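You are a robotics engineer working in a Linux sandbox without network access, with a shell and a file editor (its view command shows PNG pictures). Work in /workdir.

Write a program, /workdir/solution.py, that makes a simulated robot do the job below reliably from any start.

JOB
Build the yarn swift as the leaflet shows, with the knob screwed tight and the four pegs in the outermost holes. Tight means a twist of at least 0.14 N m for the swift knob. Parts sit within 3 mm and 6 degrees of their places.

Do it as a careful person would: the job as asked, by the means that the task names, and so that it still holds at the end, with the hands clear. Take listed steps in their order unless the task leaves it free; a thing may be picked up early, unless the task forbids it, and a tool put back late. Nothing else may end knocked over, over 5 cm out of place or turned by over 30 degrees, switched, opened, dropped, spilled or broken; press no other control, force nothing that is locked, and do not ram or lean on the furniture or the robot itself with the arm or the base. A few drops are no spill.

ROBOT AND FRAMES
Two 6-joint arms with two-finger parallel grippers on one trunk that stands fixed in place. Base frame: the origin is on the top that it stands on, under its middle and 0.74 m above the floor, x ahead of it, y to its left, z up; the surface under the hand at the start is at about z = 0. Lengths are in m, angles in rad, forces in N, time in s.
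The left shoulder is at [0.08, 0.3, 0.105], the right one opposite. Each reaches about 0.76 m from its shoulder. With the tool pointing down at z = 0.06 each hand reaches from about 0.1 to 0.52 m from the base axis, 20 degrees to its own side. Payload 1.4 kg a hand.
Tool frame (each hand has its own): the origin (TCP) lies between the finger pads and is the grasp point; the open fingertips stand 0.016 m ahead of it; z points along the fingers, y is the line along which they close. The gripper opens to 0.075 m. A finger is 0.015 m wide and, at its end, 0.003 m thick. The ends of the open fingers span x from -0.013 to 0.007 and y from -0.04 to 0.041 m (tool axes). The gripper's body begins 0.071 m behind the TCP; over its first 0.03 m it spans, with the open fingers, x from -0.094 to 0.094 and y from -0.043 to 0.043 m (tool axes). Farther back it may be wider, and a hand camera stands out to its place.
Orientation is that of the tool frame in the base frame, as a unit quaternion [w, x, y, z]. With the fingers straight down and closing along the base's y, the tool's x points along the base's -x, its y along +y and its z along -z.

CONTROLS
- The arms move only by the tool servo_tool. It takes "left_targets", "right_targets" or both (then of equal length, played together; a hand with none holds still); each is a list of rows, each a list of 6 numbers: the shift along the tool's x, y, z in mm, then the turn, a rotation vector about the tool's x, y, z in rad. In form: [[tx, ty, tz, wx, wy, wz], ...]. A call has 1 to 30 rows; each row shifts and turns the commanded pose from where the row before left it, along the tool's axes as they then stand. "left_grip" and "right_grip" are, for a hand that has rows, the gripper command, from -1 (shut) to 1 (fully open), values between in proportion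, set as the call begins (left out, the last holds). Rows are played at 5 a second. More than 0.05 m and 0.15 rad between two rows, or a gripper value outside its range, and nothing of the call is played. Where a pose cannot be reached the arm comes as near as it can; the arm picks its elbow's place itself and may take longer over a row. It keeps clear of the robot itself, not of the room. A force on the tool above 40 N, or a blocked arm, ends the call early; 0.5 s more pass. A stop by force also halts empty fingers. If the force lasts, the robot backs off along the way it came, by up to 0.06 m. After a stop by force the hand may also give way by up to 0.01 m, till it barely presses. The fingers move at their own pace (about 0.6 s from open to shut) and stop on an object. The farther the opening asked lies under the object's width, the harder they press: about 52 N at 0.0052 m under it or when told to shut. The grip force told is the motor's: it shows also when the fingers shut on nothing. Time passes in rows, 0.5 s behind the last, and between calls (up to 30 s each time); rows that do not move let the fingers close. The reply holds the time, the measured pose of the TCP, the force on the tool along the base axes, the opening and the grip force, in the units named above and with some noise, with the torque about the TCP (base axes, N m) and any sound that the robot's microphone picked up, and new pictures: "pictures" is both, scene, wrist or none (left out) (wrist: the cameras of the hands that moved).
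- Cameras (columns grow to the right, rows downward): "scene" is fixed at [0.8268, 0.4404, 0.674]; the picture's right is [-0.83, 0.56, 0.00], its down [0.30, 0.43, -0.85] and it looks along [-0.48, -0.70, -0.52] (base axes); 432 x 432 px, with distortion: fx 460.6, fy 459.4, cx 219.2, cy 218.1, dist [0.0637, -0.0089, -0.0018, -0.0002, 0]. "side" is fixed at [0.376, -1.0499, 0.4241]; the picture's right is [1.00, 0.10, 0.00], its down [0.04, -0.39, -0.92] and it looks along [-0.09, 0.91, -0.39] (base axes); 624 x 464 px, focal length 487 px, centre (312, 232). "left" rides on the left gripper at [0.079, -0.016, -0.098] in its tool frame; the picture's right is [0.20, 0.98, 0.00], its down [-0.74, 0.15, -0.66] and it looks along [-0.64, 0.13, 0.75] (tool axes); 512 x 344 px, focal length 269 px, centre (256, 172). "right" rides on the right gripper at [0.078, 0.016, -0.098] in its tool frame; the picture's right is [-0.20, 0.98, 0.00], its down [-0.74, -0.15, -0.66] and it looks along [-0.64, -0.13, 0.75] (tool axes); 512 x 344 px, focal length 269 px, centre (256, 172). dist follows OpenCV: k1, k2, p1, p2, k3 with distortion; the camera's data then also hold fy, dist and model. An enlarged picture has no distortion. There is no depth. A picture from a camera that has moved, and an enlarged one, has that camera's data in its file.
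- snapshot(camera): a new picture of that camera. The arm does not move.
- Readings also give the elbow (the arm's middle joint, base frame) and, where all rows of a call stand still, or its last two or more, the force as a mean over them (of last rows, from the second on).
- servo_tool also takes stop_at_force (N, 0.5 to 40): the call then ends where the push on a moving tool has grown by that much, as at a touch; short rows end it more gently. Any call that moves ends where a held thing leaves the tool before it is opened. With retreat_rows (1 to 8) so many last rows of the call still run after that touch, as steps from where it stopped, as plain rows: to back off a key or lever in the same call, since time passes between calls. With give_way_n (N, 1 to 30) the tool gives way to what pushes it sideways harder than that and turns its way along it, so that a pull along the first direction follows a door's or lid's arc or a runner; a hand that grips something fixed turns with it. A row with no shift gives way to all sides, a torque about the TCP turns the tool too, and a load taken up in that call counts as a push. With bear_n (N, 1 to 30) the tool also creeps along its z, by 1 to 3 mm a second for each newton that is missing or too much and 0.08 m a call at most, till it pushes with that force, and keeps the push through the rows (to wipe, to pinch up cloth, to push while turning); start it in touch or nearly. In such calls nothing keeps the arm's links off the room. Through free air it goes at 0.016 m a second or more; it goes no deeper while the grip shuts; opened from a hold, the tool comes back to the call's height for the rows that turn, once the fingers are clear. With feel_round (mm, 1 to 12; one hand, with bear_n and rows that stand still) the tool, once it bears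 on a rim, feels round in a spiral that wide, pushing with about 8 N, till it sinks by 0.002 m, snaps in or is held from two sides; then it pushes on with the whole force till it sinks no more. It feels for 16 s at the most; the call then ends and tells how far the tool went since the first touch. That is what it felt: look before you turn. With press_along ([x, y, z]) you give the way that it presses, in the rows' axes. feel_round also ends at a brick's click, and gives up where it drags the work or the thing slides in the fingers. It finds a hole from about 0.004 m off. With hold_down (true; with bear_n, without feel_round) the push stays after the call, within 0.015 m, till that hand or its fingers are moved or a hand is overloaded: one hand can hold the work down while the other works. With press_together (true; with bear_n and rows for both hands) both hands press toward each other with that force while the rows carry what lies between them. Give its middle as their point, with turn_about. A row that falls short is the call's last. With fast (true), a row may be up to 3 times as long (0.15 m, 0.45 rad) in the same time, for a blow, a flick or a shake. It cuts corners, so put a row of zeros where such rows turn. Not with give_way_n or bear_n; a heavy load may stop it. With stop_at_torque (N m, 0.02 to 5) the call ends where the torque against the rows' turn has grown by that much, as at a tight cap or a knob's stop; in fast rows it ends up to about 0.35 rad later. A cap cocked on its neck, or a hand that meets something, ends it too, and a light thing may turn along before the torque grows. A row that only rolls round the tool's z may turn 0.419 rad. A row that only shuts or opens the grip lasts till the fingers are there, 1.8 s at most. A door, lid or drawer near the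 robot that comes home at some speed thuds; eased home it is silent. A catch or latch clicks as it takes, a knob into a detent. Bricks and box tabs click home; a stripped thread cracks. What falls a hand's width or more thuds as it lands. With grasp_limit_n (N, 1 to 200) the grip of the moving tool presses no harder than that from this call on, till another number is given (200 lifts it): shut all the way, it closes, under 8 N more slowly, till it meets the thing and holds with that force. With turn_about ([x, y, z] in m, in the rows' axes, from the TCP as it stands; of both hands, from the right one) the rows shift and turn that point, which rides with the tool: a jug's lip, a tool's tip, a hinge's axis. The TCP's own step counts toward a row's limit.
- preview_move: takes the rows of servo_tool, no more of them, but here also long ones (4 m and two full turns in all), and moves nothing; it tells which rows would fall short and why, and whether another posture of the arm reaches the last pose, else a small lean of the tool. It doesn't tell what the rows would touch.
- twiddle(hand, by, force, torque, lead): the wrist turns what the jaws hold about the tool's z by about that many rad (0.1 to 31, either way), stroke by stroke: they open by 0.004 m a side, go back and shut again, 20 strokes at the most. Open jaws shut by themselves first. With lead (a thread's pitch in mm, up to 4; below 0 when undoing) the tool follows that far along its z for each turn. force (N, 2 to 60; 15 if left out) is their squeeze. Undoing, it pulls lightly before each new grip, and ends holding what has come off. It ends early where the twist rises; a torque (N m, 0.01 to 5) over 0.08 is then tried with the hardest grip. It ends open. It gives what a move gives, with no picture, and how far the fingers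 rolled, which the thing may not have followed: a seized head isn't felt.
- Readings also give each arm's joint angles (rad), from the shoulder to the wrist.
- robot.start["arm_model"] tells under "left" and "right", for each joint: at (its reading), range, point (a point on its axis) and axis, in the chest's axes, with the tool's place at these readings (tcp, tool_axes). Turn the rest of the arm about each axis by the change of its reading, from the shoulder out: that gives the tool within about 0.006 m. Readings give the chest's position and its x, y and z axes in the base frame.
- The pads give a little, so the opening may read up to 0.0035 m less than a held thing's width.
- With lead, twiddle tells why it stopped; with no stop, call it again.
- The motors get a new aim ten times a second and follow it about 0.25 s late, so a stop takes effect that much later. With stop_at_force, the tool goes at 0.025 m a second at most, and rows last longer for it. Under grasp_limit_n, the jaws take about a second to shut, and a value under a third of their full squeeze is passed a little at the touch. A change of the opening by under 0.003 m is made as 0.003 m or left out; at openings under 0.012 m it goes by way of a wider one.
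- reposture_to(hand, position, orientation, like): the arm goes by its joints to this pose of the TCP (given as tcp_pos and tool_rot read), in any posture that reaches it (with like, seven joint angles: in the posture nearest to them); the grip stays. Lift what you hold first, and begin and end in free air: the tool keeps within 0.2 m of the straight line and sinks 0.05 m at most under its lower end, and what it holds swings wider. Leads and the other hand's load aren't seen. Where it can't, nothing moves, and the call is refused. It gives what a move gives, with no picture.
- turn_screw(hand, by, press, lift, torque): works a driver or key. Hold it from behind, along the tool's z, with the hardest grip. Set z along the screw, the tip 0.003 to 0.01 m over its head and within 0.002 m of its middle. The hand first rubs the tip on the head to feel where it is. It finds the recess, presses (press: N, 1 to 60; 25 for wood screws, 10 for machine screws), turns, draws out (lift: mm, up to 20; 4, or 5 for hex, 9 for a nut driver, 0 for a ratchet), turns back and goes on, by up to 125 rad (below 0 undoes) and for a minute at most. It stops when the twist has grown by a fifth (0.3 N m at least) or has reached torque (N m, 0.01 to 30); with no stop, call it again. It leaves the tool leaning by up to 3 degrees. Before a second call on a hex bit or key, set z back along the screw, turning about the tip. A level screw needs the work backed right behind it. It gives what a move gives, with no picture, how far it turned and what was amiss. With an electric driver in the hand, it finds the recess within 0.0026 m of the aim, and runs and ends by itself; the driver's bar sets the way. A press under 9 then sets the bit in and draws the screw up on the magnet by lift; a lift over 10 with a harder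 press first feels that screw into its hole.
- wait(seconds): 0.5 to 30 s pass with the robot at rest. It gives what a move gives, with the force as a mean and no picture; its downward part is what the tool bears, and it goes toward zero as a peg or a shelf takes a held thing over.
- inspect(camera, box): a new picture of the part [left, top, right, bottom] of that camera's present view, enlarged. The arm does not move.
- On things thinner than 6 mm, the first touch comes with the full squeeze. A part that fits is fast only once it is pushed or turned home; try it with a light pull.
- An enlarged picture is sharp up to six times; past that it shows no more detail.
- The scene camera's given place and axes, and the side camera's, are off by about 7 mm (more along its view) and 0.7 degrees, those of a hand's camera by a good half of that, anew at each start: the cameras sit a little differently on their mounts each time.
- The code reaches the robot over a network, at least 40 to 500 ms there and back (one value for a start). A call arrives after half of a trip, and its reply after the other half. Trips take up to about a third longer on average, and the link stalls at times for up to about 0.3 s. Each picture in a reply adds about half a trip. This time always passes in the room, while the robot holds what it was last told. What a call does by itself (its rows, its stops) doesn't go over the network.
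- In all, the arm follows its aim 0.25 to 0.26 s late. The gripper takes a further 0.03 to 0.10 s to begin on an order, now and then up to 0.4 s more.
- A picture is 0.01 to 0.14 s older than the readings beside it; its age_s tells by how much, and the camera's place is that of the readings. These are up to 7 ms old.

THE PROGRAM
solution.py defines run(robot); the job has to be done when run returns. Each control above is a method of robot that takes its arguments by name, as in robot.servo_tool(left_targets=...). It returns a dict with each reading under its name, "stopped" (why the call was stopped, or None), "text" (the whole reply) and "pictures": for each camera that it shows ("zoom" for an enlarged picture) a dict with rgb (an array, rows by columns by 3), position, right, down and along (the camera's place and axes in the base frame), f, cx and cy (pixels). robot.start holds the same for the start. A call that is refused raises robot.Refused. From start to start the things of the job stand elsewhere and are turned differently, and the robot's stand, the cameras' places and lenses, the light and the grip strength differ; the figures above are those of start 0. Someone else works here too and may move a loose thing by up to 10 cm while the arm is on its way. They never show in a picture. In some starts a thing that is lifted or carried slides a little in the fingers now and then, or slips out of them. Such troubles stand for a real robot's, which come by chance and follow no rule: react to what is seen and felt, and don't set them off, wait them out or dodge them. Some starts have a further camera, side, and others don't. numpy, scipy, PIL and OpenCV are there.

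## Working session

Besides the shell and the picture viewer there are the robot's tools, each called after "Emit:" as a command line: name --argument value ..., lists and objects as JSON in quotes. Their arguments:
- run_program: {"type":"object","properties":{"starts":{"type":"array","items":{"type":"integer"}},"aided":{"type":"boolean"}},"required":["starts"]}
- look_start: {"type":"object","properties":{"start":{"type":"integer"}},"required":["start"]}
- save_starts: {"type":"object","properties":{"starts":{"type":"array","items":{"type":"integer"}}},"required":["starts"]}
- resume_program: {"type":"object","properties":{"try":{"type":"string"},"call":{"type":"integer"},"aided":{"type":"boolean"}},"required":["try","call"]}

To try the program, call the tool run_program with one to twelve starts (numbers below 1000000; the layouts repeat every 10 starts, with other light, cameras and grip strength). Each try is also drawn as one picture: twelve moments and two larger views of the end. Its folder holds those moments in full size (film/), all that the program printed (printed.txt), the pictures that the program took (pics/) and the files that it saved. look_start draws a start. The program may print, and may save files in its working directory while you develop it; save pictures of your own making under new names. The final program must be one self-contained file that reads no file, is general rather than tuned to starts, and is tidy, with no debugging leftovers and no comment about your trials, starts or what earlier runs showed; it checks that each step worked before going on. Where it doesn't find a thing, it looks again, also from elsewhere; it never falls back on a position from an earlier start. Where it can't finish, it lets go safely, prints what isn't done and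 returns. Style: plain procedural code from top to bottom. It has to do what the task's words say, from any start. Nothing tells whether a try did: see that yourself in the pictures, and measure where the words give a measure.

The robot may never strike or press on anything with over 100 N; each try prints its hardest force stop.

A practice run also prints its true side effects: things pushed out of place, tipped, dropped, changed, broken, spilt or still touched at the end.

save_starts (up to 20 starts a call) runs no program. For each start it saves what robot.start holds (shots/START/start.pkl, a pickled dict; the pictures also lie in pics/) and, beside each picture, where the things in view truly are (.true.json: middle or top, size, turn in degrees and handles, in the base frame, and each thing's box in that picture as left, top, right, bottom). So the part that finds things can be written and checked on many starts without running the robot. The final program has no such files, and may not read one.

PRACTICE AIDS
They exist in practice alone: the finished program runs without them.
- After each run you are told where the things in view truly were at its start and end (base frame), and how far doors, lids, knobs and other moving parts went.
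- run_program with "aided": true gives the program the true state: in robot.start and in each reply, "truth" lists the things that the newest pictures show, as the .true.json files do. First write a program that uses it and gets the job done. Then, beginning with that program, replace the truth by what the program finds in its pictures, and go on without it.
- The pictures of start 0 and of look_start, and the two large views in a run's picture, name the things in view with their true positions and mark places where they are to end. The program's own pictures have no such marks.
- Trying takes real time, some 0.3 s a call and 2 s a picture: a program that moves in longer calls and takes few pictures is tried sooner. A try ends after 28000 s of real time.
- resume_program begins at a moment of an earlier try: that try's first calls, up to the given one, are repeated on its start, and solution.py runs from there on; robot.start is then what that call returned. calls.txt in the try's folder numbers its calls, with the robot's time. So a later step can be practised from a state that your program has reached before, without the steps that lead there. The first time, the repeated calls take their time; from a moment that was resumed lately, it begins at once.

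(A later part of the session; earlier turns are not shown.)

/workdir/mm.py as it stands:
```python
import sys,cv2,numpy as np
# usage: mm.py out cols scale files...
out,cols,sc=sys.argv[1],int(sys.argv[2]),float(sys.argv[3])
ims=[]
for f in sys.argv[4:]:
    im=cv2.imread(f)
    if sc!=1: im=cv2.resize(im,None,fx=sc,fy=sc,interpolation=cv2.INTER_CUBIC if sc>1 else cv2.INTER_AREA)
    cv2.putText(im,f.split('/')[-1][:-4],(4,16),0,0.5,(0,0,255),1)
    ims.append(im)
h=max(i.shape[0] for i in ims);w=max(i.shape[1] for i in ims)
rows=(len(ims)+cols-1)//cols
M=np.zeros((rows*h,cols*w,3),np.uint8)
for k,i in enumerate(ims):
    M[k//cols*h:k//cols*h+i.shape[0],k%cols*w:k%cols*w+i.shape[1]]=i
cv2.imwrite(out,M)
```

```bash
cd /workdir; ls runs runs/005*; cat runs/005*/printed.txt; python3 mm.py pics/a.png 4 0.9 $(ls runs/005*/pics/*right.png | head -24);  python3 mm.py pics/b.png 3 1.2 runs/005*/pics/*zoom.png
```

```text
runs:
002_start2
003_start0
004_start0
005_start0
005_start2
005_start3
005_start8

runs/005_start0:
calls.txt
film
film.png
log.pkl
pics
printed.txt
solution.py

runs/005_start2:
calls.txt
film
film.png
log.pkl
pics
printed.txt
solution.py

runs/005_start3:
calls.txt
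film
film.png
log.pkl
pics
printed.txt
solution.py

runs/005_start8:
calls.txt
film
film.png
log.pkl
pics
printed.txt
solution.py
[ 300. -350.  150.] [ 3.5  2.9 -0.9] [ 0.3  0.1 -0.5] [-0.168, 0.079, 0.0, 1.649, 1.417, 1.566, -0.157] None
[ 220. -350.  150.] [45.5  3.1 -4.6] [  0.4 -10.9  -0.2] [-0.173, 0.073, 0.0, 1.71, 1.517, 1.59, -0.169] None
[ 280. -300.  150.] [40.2 -2.6  9.1] [-0.1 -9.9 -1.1] [0.108, -0.068, 0.0, 1.749, 1.29, 1.593, -0.66] None
[ 280. -250.  150.] [40.5  1.5  8.6] [ 0.4 -9.8 -1.1] [0.384, -0.117, 0.0, 1.813, 1.285, 1.628, -1.171] None
[ 280. -400.  150.] [35.4  0.3  9.2] [ -0.3 -10.2  -0.6] [-0.237, -0.192, 0.0, 1.878, 1.281, 1.536, -1.794] None
[ 280. -400.  150.] [40.6  1.8  8.4] [ 0.8 -9.8  0.2] [-0.065, -0.19, 0.0, 1.941, 1.204, 1.805, -1.639] None
[ 280. -300.  150.] [37.5 -2.7  6.3] [-0.6 -9.1  0.8] [-0.002, -0.028, 0.0, 1.714, 1.297, 1.578, -0.017] None
[ 280. -300.  150.] [40.3  0.1  7.6] [-0.6 -9.7  1.2] [-0.18, -0.175, 0.0, 1.868, 1.281, 1.55, 1.374] None
[ 260. -470.  150.] [36.9  1.5  3.9] [ -0.6 -10.1  -0.4] [-0.792, 0.056, 0.0, 1.665, 1.29, 1.454, 0.792] None
[ 258. -590.  100.] [46.1  5.6  7.2] [ 0.1 -9.8 -0.3] [-0.833, 0.405, 0.0, 1.389, 1.232, 1.443, -0.82] None
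[ 258. -590.   60.] [54.8 -2.4 14.8] [ -0.9 -10.7   0.1] [-0.829, 0.436, 0.0, 1.471, 1.096, 1.443, -0.822] None
[ 178. -515.   60.] [ 58.4  -0.6 -10.4] [ 0.5 -9.3  0.9] [-0.941, 0.148, 0.0, 1.958, 0.946, 1.433, -0.166] None
[ 233. -350.  110.] [46.7 -0.4 -3.1] [ 0.9 -9.8  0.4] [-0.363, -0.173, 0.0, 2.049, 1.112, 1.494, 0.422] None
[ 233. -350.   90.] [51.9  0.6  5.5] [  0.7 -11.   -1.3] [-0.216, -0.164, 0.0, 2.077, 1.042, 1.52, -0.19] None
[ 208. -175.   90.] [47.4 -1.3 -6.1] [ 0.1 -9.4  0.5] [0.663, -0.103, 0.0, 2.079, 1.033, 1.67, -0.136] None
[ 208. -175.   50.] [58.2  4.6 -0.1] [  1.  -10.8  -0. ] [0.654, -0.049, 0.0, 2.166, 0.866, 1.672, -0.138] None
[ 363. -335.   90.] [47.9  0.9 23.1] [ -0.3 -10.9  -0.8] [0.035, 0.131, 0.0, 1.751, 1.07, 1.585, -1.522] None
[ 363. -335.   50.] [57.6  1.4 29.3] [ -0.3 -11.   -0.6] [0.035, 0.183, 0.0, 1.824, 0.941, 1.585, -1.525] None
[ 426. -335.   50.] [53.8  1.6 39.3] [ -0.4 -11.1  -0.6] [0.03, 0.401, 0.0, 1.503, 1.045, 1.583, -1.532] None
[ 426. -200.   50.] [54.6  1.1 40. ] [  0.9 -10.8   0.3] [0.351, 0.511, 0.0, 1.333, 1.115, 1.621, -1.23] None
[ 330. -200.  130.] [47.3  1.8 17.2] [  0.7 -10.5   0. ] [0.464, 0.14, 0.0, 1.6, 1.232, 1.641, -1.114] None
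[ 278. -100.  130.] [42.4 -0.1  8.3] [  0.6 -10.1   0.2] [0.808, 0.201, 0.0, 1.562, 1.246, 1.689, -0.773] None
[ 278. -200.  130.] [45.7  1.7  8.1] [ -0.6 -10.1  -0.4] [0.56, -0.019, 0.0, 1.808, 1.21, 1.674, -1.011] None
0.049
[ 278. -200.  130.] [45.8  1.7  8. ] [ -0.6 -10.1  -0.3] [0.56, -0.019, 0.0, 1.808, 1.21, 1.674, -1.012] None
0.026
[ 278. -200.  130.] [45.7  1.7  7.4] [ -0.5 -10.2  -0.2] [0.56, -0.023, 0.0, 1.815, 1.203, 1.674, -1.014] None
0.0
[ 300. -300.  150.] [ 3.6  2.8 -0.2] [ 0.5 -0.2 -0.1] [0.005, 0.059, 0.0, 1.667, 1.412, 1.562, 0.007] None
[ 220. -300.  150.] [48.7  2.7 -2.2] [  0.6 -11.5  -0.1] [0.005, 0.059, 0.0, 1.712, 1.52, 1.562, 0.005] None
[ 280. -250.  150.] [41.6 -0.3  8.8] [ 0.5 -9.9 -0.9] [0.29, -0.026, 0.0, 1.709, 1.292, 1.613, -0.483] None
[ 280. -200.  150.] [41.8  0.6  9.1] [ 0.5 -9.9 -1.1] [0.55, -0.03, 0.0, 1.731, 1.288, 1.655, -1.009] None
[ 280. -350.  150.] [42.5 -2.8 10.2] [ -0.1 -10.3  -0.6] [-0.035, -0.19, 0.0, 1.873, 1.279, 1.567, -1.595] None
[ 280. -350.  150.] [42.  -0.5 14.2] [  1.1 -11.    0.7] [0.136, -0.187, 0.0, 1.915, 1.251, 1.838, -1.442] None
[ 280. -250.  150.] [41.7 -3.   6.8] [-0.8 -9.5  0.8] [0.178, 0.0, 0.0, 1.684, 1.297, 1.613, 0.159] None
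[ 280. -250.  150.] [44.   0.3  9.7] [ -0.5 -10.4   1.1] [0.03, -0.185, 0.0, 1.869, 1.278, 1.583, 1.581] None
[ 260. -420.  150.] [38.4  0.6  4.7] [ -0.4 -10.3  -0.6] [-0.661, -0.07, 0.0, 1.787, 1.276, 1.468, 0.927] None
[ 258. -540.  100.] [48.3  3.6  7. ] [ 0.2 -9.9 -0.3] [-0.738, 0.274, 0.0, 1.567, 1.176, 1.452, -0.723] None
[ 258. -540.   60.] [57.8 -2.9 11.9] [ -0.6 -10.9   0. ] [-0.733, 0.309, 0.0, 1.66, 1.025, 1.452, -0.724] None
[ 178. -465.   60.] [60.7 -2.7 -9.2] [ 0.3 -9.8  1.1] [-0.831, 0.002, 0.0, 2.114, 0.915, 1.442, -0.058] None
[ 233. -300.  110.] [48.2  0.7 -5.5] [ 0.5 -9.8  0.7] [-0.141, -0.22, 0.0, 2.096, 1.1, 1.536, 0.634] None
[ 233. -300.   90.] [52.9 -0.1  5.3] [  0.6 -11.2  -0.8] [-0.009, -0.185, 0.0, 2.094, 1.037, 1.56, 0.007] None
[ 208. -125.   90.] [51.1  0.2 -3.7] [  0.8 -10.3  -0.5] [0.794, 0.024, 0.0, 1.944, 1.035, 1.691, 0.01] None
[ 208. -125.   50.] [60.5  3.3  3. ] [  1.  -10.8  -0.2] [0.782, 0.079, 0.0, 2.025, 0.894, 1.691, -0.009] None
[ 363. -285.   90.] [50.6 -1.6 26.6] [ -0.2 -11.3  -0.5] [0.178, 0.157, 0.0, 1.709, 1.086, 1.609, -1.388] None
[ 363. -285.   50.] [60.   0.  32.9] [ -0.2 -11.4  -0.4] [0.178, 0.204, 0.0, 1.789, 0.956, 1.609, -1.389] None
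[ 426. -285.   50.] [56.   0.3 41.4] [ -0.2 -11.5  -0.2] [0.154, 0.421, 0.0, 1.468, 1.056, 1.604, -1.415] None
[ 426. -150.   50.] [55.1  1.5 43.1] [  1.  -11.2   0.7] [0.461, 0.593, 0.0, 1.194, 1.171, 1.642, -1.129] None
[ 330. -150.  130.] [49.   3.3 18.9] [  0.7 -10.8   0.5] [0.597, 0.246, 0.0, 1.466, 1.267, 1.665, -0.99] None
[278. -50. 130.] [43.8 -0.8  9.4] [  0.6 -10.6   0.6] [0.899, 0.354, 0.0, 1.361, 1.302, 1.705, -0.691] None
[ 278. -150.  130.] [46.9 -0.1  8.8] [ -0.8 -10.4  -0.3] [0.696, 0.093, 0.0, 1.689, 1.229, 1.698, -0.878] None
0.049
[ 278. -150.  130.] [46.5 -0.1  7.7] [ -0.7 -10.5  -0.2] [0.696, 0.089, 0.0, 1.696, 1.223, 1.698, -0.878] None
0.0259
[ 278. -150.  130.] [46.4 -0.6  6.9] [ -0.6 -10.6  -0.2] [0.696, 0.087, 0.0, 1.703, 1.216, 1.698, -0.88] None
0.0
[ 300. -350.  150.] [5.2 1.1 0.6] [ 0.2 -0.2 -0.7] [-0.171, 0.082, 0.0, 1.637, 1.419, 1.567, -0.159] None
[ 220. -350.  150.] [51.2  2.7 -2.1] [  0.3 -11.7  -0.5] [-0.173, 0.082, 0.0, 1.684, 1.518, 1.588, -0.164] None
[ 280. -300.  150.] [43.  -1.1  9.6] [ -0.1 -10.2  -0.9] [0.113, -0.065, 0.0, 1.742, 1.285, 1.593, -0.658] None
[ 280. -250.  150.] [43.6  1.6  9.6] [  0.4 -10.5  -1.1] [0.382, -0.115, 0.0, 1.81, 1.276, 1.632, -1.176] None
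[ 280. -400.  150.] [38.1  0.7 10.7] [ -0.4 -11.   -0.8] [-0.232, -0.192, 0.0, 1.874, 1.271, 1.536, -1.787] None
[ 280. -400.  150.] [43.4  2.4  7.7] [  0.8 -10.2   0.7] [-0.061, -0.19, 0.0, 1.946, 1.19, 1.805, -1.644] None
[ 280. -300.  150.] [39.7 -1.9  5.9] [-0.5 -9.6  0.9] [0.0, -0.028, 0.0, 1.716, 1.286, 1.58, -0.017] None
[ 280. -300.  150.] [43.6 -0.8  9.4] [ -0.6 -10.5   0.8] [-0.185, -0.176, 0.0, 1.864, 1.272, 1.545, 1.374] None
[ 260. -470.  150.] [40.5  1.4  2.5] [ -0.5 -10.7  -0.6] [-0.789, 0.058, 0.0, 1.67, 1.274, 1.447, 0.801] None
[ 258. -590.  100.] [49.5  6.1  7.7] [  0.1 -10.2  -0.5] [-0.829, 0.412, 0.0, 1.377, 1.234, 1.438, -0.812] None
[ 258. -590.   60.] [59.9 -2.6 16.3] [ -0.9 -11.2   0. ] [-0.824, 0.443, 0.0, 1.456, 1.098, 1.438, -0.813] None
[ 178. -515.   60.] [ 63.   -1.1 -10.7] [  0.3 -10.2   0.6] [-0.935, 0.15, 0.0, 1.958, 0.932, 1.426, -0.154] None
[ 233. -350.  110.] [54.  -0.5 -4.3] [  0.2 -11.4   0.6] [-0.349, -0.175, 0.0, 2.054, 1.077, 1.499, 0.433] None
[ 233. -350.   90.] [55.2  0.6  5.8] [  0.3 -11.6  -0.7] [-0.209, -0.161, 0.0, 2.073, 1.031, 1.525, -0.192] None
[ 208. -175.   90.] [49.4 -4.  -5.2] [  0.  -10.3   0.6] [0.654, -0.113, 0.0, 2.086, 1.026, 1.677, -0.15] None
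[ 208. -175.   50.] [61.3  1.3  0.4] [  0.7 -11.3  -0.1] [0.642, -0.051, 0.0, 2.168, 0.86, 1.677, -0.148] None
[ 363. -335.   90.] [48.1 -0.6 25.3] [ -0.6 -11.6  -0.9] [0.033, 0.12, 0.0, 1.758, 1.061, 1.59, -1.524] None
[ 363. -335.   50.] [59.2 -0.6 33. ] [ -0.6 -11.7  -0.6] [0.031, 0.178, 0.0, 1.822, 0.941, 1.588, -1.531] None
[ 426. -335.   50.] [56.6  0.9 42.3] [ -0.3 -11.7  -0.4] [0.028, 0.4, 0.0, 1.492, 1.044, 1.583, -1.536] None
[ 426. -200.   50.] [57.   0.9 43.1] [  0.7 -11.4   0.6] [0.351, 0.51, 0.0, 1.328, 1.114, 1.625, -1.236] None
[ 330. -200.  130.] [52.   1.8 17.9] [  0.7 -11.3   0.2] [0.461, 0.143, 0.0, 1.597, 1.218, 1.646, -1.122] None
[ 278. -100.  130.] [46.7 -1.9 10.8] [  0.8 -10.9   0.5] [0.801, 0.199, 0.0, 1.557, 1.243, 1.698, -0.789] None
[ 278. -200.  130.] [46.6  1.7  8.9] [ -0.6 -10.6  -0.5] [0.562, -0.023, 0.0, 1.81, 1.204, 1.679, -1.009] None
0.049
[ 278. -200.  130.] [46.6  1.7  8.4] [ -0.6 -10.6  -0.5] [0.562, -0.023, 0.0, 1.812, 1.203, 1.679, -1.009] None
0.0258
[ 278. -200.  130.] [46.5  1.6  8.4] [ -0.6 -10.6  -0.5] [0.562, -0.023, 0.0, 1.812, 1.203, 1.679, -1.009] None
0.0
[ 300. -300.  150.] [ 1.2  3.5 -0.5] [ 0.5  0.3 -0.2] [0.007, 0.058, 0.0, 1.67, 1.419, 1.562, 0.01] None
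[ 220. -300.  150.] [49.3  2.6 -2.2] [  0.3 -11.9  -0.1] [0.005, 0.056, 0.0, 1.71, 1.515, 1.562, 0.005] None
[ 280. -250.  150.] [42.8 -0.4  8.8] [  0.4 -10.2  -1. ] [0.291, -0.023, 0.0, 1.705, 1.288, 1.618, -0.482] None
[ 280. -200.  150.] [43.8 -0.9 10.2] [  0.4 -10.5  -1. ] [0.545, -0.033, 0.0, 1.731, 1.281, 1.66, -1.016] None
[ 280. -350.  150.] [44.   0.  10.6] [ -0.2 -10.5  -0.5] [-0.023, -0.188, 0.0, 1.871, 1.276, 1.571, -1.585] None
[ 280. -350.  150.] [42.5  0.7 13.7] [  0.8 -11.6   0.5] [0.145, -0.188, 0.0, 1.923, 1.243, 1.845, -1.431] None
[ 280. -250.  150.] [42.9 -1.4  8.8] [ -0.5 -10.3   0.9] [0.18, -0.007, 0.0, 1.684, 1.288, 1.607, 0.159] None
[ 280. -250.  150.] [42.3 -0.6  8.4] [ -0.5 -10.5   1.1] [0.028, -0.194, 0.0, 1.881, 1.271, 1.583, 1.58] None
[ 260. -420.  150.] [40.5  1.1  4.5] [ -0.3 -10.9  -0.5] [-0.66, -0.07, 0.0, 1.791, 1.267, 1.461, 0.929] None
[ 258. -540.  100.] [47.7  5.   7.6] [  0.2 -10.4  -0.7] [-0.74, 0.262, 0.0, 1.58, 1.166, 1.445, -0.721] None
[ 258. -540.   60.] [58.2 -2.5 14.4] [ -0.6 -11.6  -0.2] [-0.737, 0.3, 0.0, 1.663, 1.021, 1.445, -0.723] None
[ 178. -465.   60.] [61.6 -0.1 -7.7] [  0.1 -10.2   1.2] [-0.826, -0.009, 0.0, 2.119, 0.915, 1.436, -0.054] None
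[ 233. -300.  110.] [49.5 -1.1 -5.3] [  0.7 -10.6   0.6] [-0.152, -0.227, 0.0, 2.101, 1.087, 1.531, 0.627] None
[ 233. -300.   90.] [53.7 -0.2  5. ] [  0.7 -11.5  -0.9] [-0.012, -0.188, 0.0, 2.1, 1.03, 1.557, 0.005] None
[ 208. -125.   90.] [53.1  0.  -4.1] [  1.  -11.   -0.6] [0.792, 0.019, 0.0, 1.951, 1.025, 1.696, 0.009] None
[ 208. -125.   50.] [62.3  3.   4.6] [  1.2 -11.4  -0.2] [0.778, 0.07, 0.0, 2.026, 0.887, 1.695, -0.01] None
[ 363. -285.   90.] [50.3  0.1 25.4] [ -0.2 -11.9  -0.6] [0.185, 0.147, 0.0, 1.728, 1.065, 1.613, -1.379] None
[ 363. -285.   50.] [59.3  2.3 32.6] [ -0.  -11.8  -0.4] [0.185, 0.194, 0.0, 1.801, 0.942, 1.611, -1.382] None
[ 426. -285.   50.] [56.8  3.  41.6] [ -0.  -12.2  -0.3] [0.159, 0.414, 0.0, 1.478, 1.04, 1.606, -1.41] None
[ 426. -150.   50.] [57.1  3.4 43.5] [  1.1 -11.8   0.8] [0.463, 0.595, 0.0, 1.192, 1.161, 1.644, -1.129] None
[ 330. -150.  130.] [48.   3.8 18.7] [  0.8 -11.2   0.5] [0.6, 0.237, 0.0, 1.48, 1.253, 1.667, -0.988] None
[278. -50. 130.] [43.1 -0.9  9.9] [  1.  -11.    0.7] [0.904, 0.34, 0.0, 1.379, 1.288, 1.71, -0.689] None
[ 278. -150.  130.] [45.4 -1.6  9.8] [ -0.9 -11.1  -0.5] [0.7, 0.079, 0.0, 1.702, 1.222, 1.707, -0.873] None
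0.049
[ 278. -150.  130.] [45.2 -0.9  9.5] [ -0.6 -11.   -0.3] [0.7, 0.079, 0.0, 1.703, 1.22, 1.703, -0.874] None
0.026
[ 278. -150.  130.] [45.3 -1.   8.8] [ -0.6 -10.8  -0.2] [0.698, 0.079, 0.0, 1.707, 1.218, 1.7, -0.88] None
0.0
```

```bash
cd /workdir; python3 mm.py pics/a.png 4 0.9 $(ls runs/005_start3/pics/*right.png | head -24);  python3 mm.py pics/b.png 3 1.2 runs/005_start3/pics/*zoom.png
```

```text
(no output)
```

View /workdir/pics/a.png

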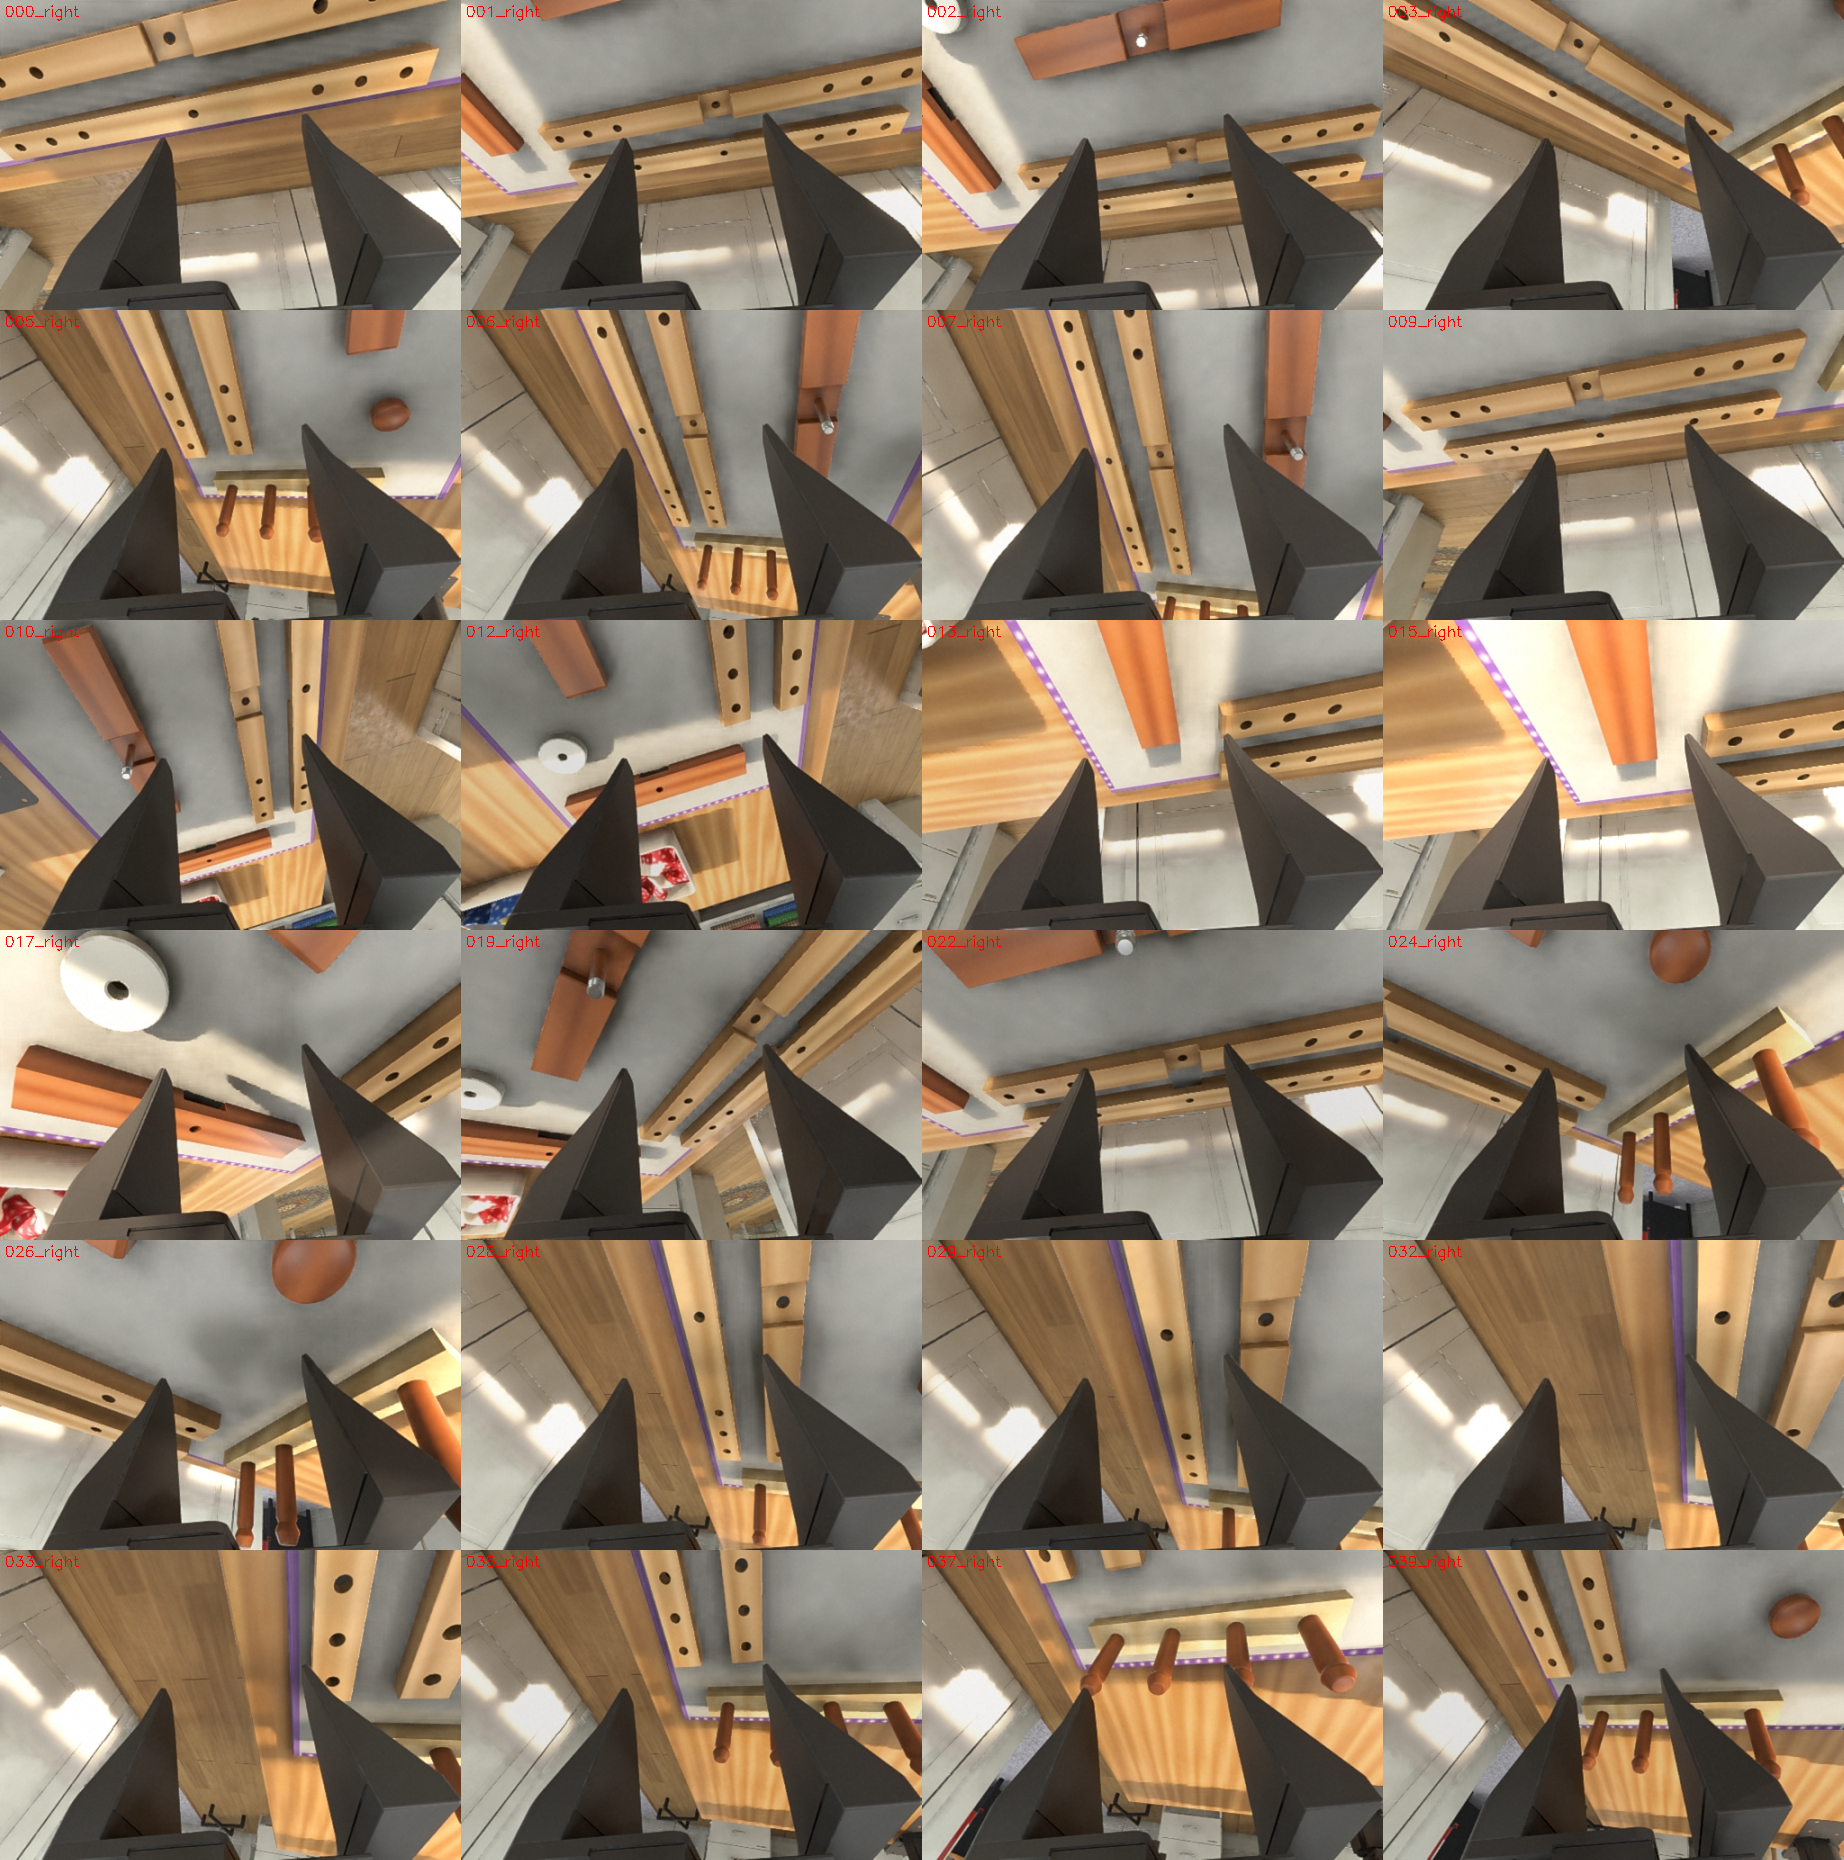

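View /workdir/pics/b.png

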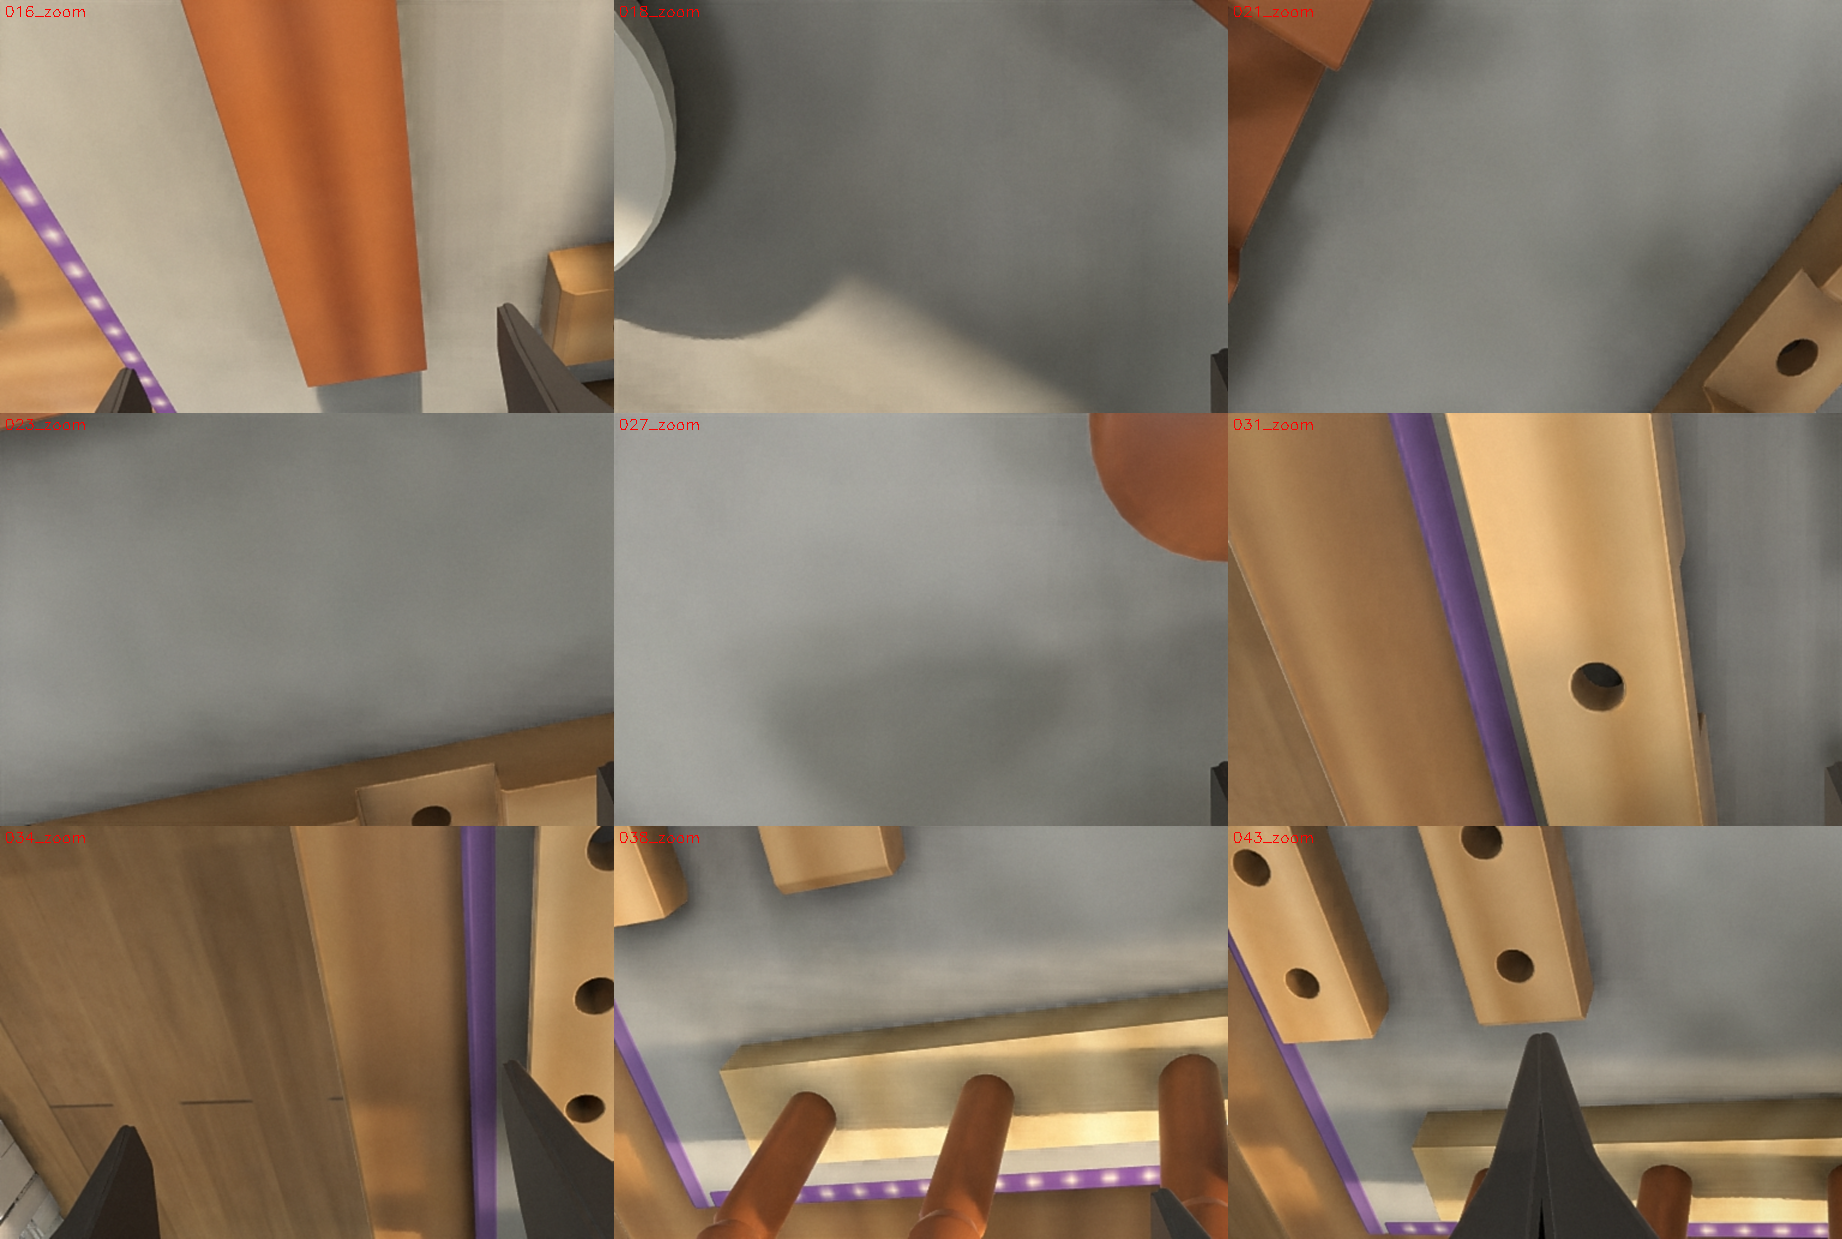

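```bash
mkdir -p /workdir/dev; cd /workdir; cat > dev/xlib.py <<'E'
import numpy as np,pickle
from scipy.spatial.transform import Rotation as Rot
J=[0,1,3,4,5,6]
def rv(w): return Rot.from_rotvec(w).as_matrix()
def lg(R): return Rot.from_matrix(R).as_rotvec()
def P(R,p):
    T=np.eye(4);T[:3,:3]=R;T[:3,3]=p;return T
def pose(r):
    q=r['right_tool_rot'];return P(Rot.from_quat([q[1],q[2],q[3],q[0]]).as_matrix(),r['right_tcp_pos'])
class K:
    def __init__(s,st):
        m=st['arm_model']['right'];c=np.array([0,0,0.105])
        s.a=np.array(m['axis'])[J];s.a/=np.linalg.norm(s.a,axis=1)[:,None];s.p=np.array(m['point'])[J]+c;s.at=np.array(m['at'])[J];s.rg=np.array(m['range'])[J]
        s.E=P(Rot.from_matrix(np.array(m['tool_axes']).T).as_matrix(),np.array(m['tcp'])+c)
    def fk(s,q):
        T=np.eye(4);A=[];Q=[]
        for i in range(6):
            A.append(T[:3,:3]@s.a[i]);Q.append(T[:3,:3]@s.p[i]+T[:3,3])
            R=rv(s.a[i]*(q[i]-s.at[i]));T=T@P(R,s.p[i]-R@s.p[i])
        T=T@s.E;A=np.array(A)
        return T,np.vstack([np.cross(A,T[:3,3]-np.array(Q)).T,A.T])
    def ik(s,T,q):
        q=np.array(q,float)
        for _ in range(40):
            F,Jm=s.fk(q);e=np.r_[T[:3,3]-F[:3,3],lg(T[:3,:3]@F[:3,:3].T)]
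            if np.abs(e).max()<1e-7:break
            d=np.linalg.solve(Jm,e);q+=d*min(1,0.4/np.abs(d).max())
        return q
def down(psi,pitch=0): return Rot.from_euler('ZY',[psi,pitch],degrees=True).as_matrix()@np.diag([-1.,1,-1])
def row(A,B):
    D=np.linalg.inv(A)@B;return [float(v) for v in np.r_[D[:3,3]*1000,lg(D[:3,:3])]]
E
cat dev/xlib.py > solution.py; cat >> solution.py <<'E'
def run(robot):
    k=K(robot.start);log=[];fr=[]
    cmd=[pose(robot.start)];qc=[k.at.copy()]
    def go(p,R,grip=None,pic='wrist'):
        A=cmd[0];B=P(R,p);q=k.ik(B,qc[0])
        if (q<k.rg[:,0]+0.02).any() or (q>k.rg[:,1]-0.02).any(): print('skip',p,q.round(2));return
        w=lg(A[:3,:3].T@R);d=B[:3,3]-A[:3,3]
        n=int(max(np.linalg.norm(d)/0.03,np.linalg.norm(w)/0.14)+1)
        Ts=[P(A[:3,:3]@rv(w*i/n),A[:3,3]+d*i/n) for i in range(n+1)]
        rows=[row(a,b) for a,b in zip(Ts,Ts[1:])]+[[0]*6]*2
        kw={} if grip is None else {'right_grip':grip}
        for i in range(0,len(rows),30):
            r=robot.servo_tool(right_targets=rows[i:i+30],pictures=pic if i+30>=len(rows) else 'none',**kw)
        cmd[0]=B;qc[0]=q
        if np.linalg.norm(pose(r)[:3,3]-p)>0.02: print('off',p,pose(r)[:3,3],r['stopped'])
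        log.append(r);return r
    def zoom(box):
        r=robot.inspect(camera='right',box=box);log.append(r)
    def jstep(dq,tag):
        q=qc[0]+dq;B=k.fk(q)[0]
        r=robot.servo_tool(right_targets=[row(cmd[0],B)]);cmd[0]=B;qc[0]=q
        fr.append((tag,q,k.ik(pose(r),q),np.array(r['right_joint angles'])[J],r['right_ft_force'],r['right_torque']))
    T={t['name']:np.array(t['centre']) for t in robot.start['truth']}
    y=T['swift foot'][1]
    go([0.30,y,0.14],down(0))
    go([0.24,y,0.14],down(0))
    go([0.26,y+0.05,0.14],down(45))
    go([0.28,y+0.1,0.14],down(90))
    go([0.28,y-0.05,0.14],down(90))
    go([0.28,y+0.05,0.14],down(0))
    go([0.28,y+0.05,0.14],down(-90))
    go([0.26,y-0.12,0.14],down(-90))
    go([0.258,y-0.24,0.10],down(0))
    go([0.258,y-0.24,0.06],down(0));zoom([128,0,384,172])
    go([0.178,y-0.165,0.06],down(-45));zoom([170,0,340,114])
    go([0.178,y-0.165,0.11],down(-45))
    go([0.233,y,0.11],down(-45));zoom([170,0,340,114])
    go([0.22,y,0.10],down(0));zoom([170,30,340,144])
    go([0.208,y+0.175,0.10],down(45))
    go([0.208,y+0.175,0.055],down(45));zoom([170,30,340,144])
    go([0.208,y+0.175,0.10],down(45))
    go([0.363,y+0.015,0.10],down(90))
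    go([0.363,y+0.015,0.06],down(90));zoom([170,30,340,144])
    go([0.426,y+0.015,0.06],down(90))
    go([0.426,y+0.15,0.06],down(90));zoom([170,30,340,200])
    go([0.33,y+0.15,0.13],down(90,-10))
    go([0.26,y+0.235,0.13],down(50,-15));zoom([170,0,340,144])
    go([0.24,y-0.08,0.13],down(0,-15),pic='none')
    for g in (1,0.3,-0.3,-1):
        go([0.23,y-0.08,0.10],down(-20,0),grip=g);zoom([128,60,384,232])
    go([0.25,y,0.11],down(45),grip=1,pic='none')
    for sg,n in ((1,18),(-1,36),(1,36)):
        for i in range(n): jstep(np.ones(6)*sg*0.002*np.array([1,-1,1,1,1,1]),'tri')
    pickle.dump((robot.start,log,fr),open('log.pkl','wb'))
E
cat > dev/plot.py <<'E'
import numpy as np,cv2
def plot(series,w=460,h=300,title='',dots=False):
    im=np.full((h,w,3),255,np.uint8)
    X=np.concatenate([s[0] for s in series]);Y=np.concatenate([s[1] for s in series])
    x0,x1,y0,y1=X.min(),X.max()+1e-12,Y.min(),Y.max()+1e-12
    cols=[(200,0,0),(0,0,220),(0,150,0),(0,150,220),(150,0,150),(100,100,100),(200,200,0),(0,0,0)]
    f=lambda x,y:(int(10+(x-x0)/(x1-x0)*(w-20)),int(h-20-(y-y0)/(y1-y0)*(h-45)))
    if y0<0<y1: cv2.line(im,f(x0,0),f(x1,0),(200,200,200))
    for k,(x,y) in enumerate(series):
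        pts=[f(a,b) for a,b in zip(x,y)]
        if not dots: cv2.polylines(im,[np.array(pts)],False,cols[k%8],1,cv2.LINE_AA)
        for p in pts: cv2.circle(im,p,1+dots,cols[k%8],-1)
    cv2.putText(im,f'{title} y {y0:.4g}..{y1:.4g} x {x0:.3g}..{x1:.3g}',(5,15),0,0.45,(0,0,0),1)
    return im
def grid(ims,c): 
    ims=ims+[ims[0]*0]*((-len(ims))%c)
    return np.vstack([np.hstack(ims[i:i+c]) for i in range(0,len(ims),c)])
E
```

```text
(no output)
```

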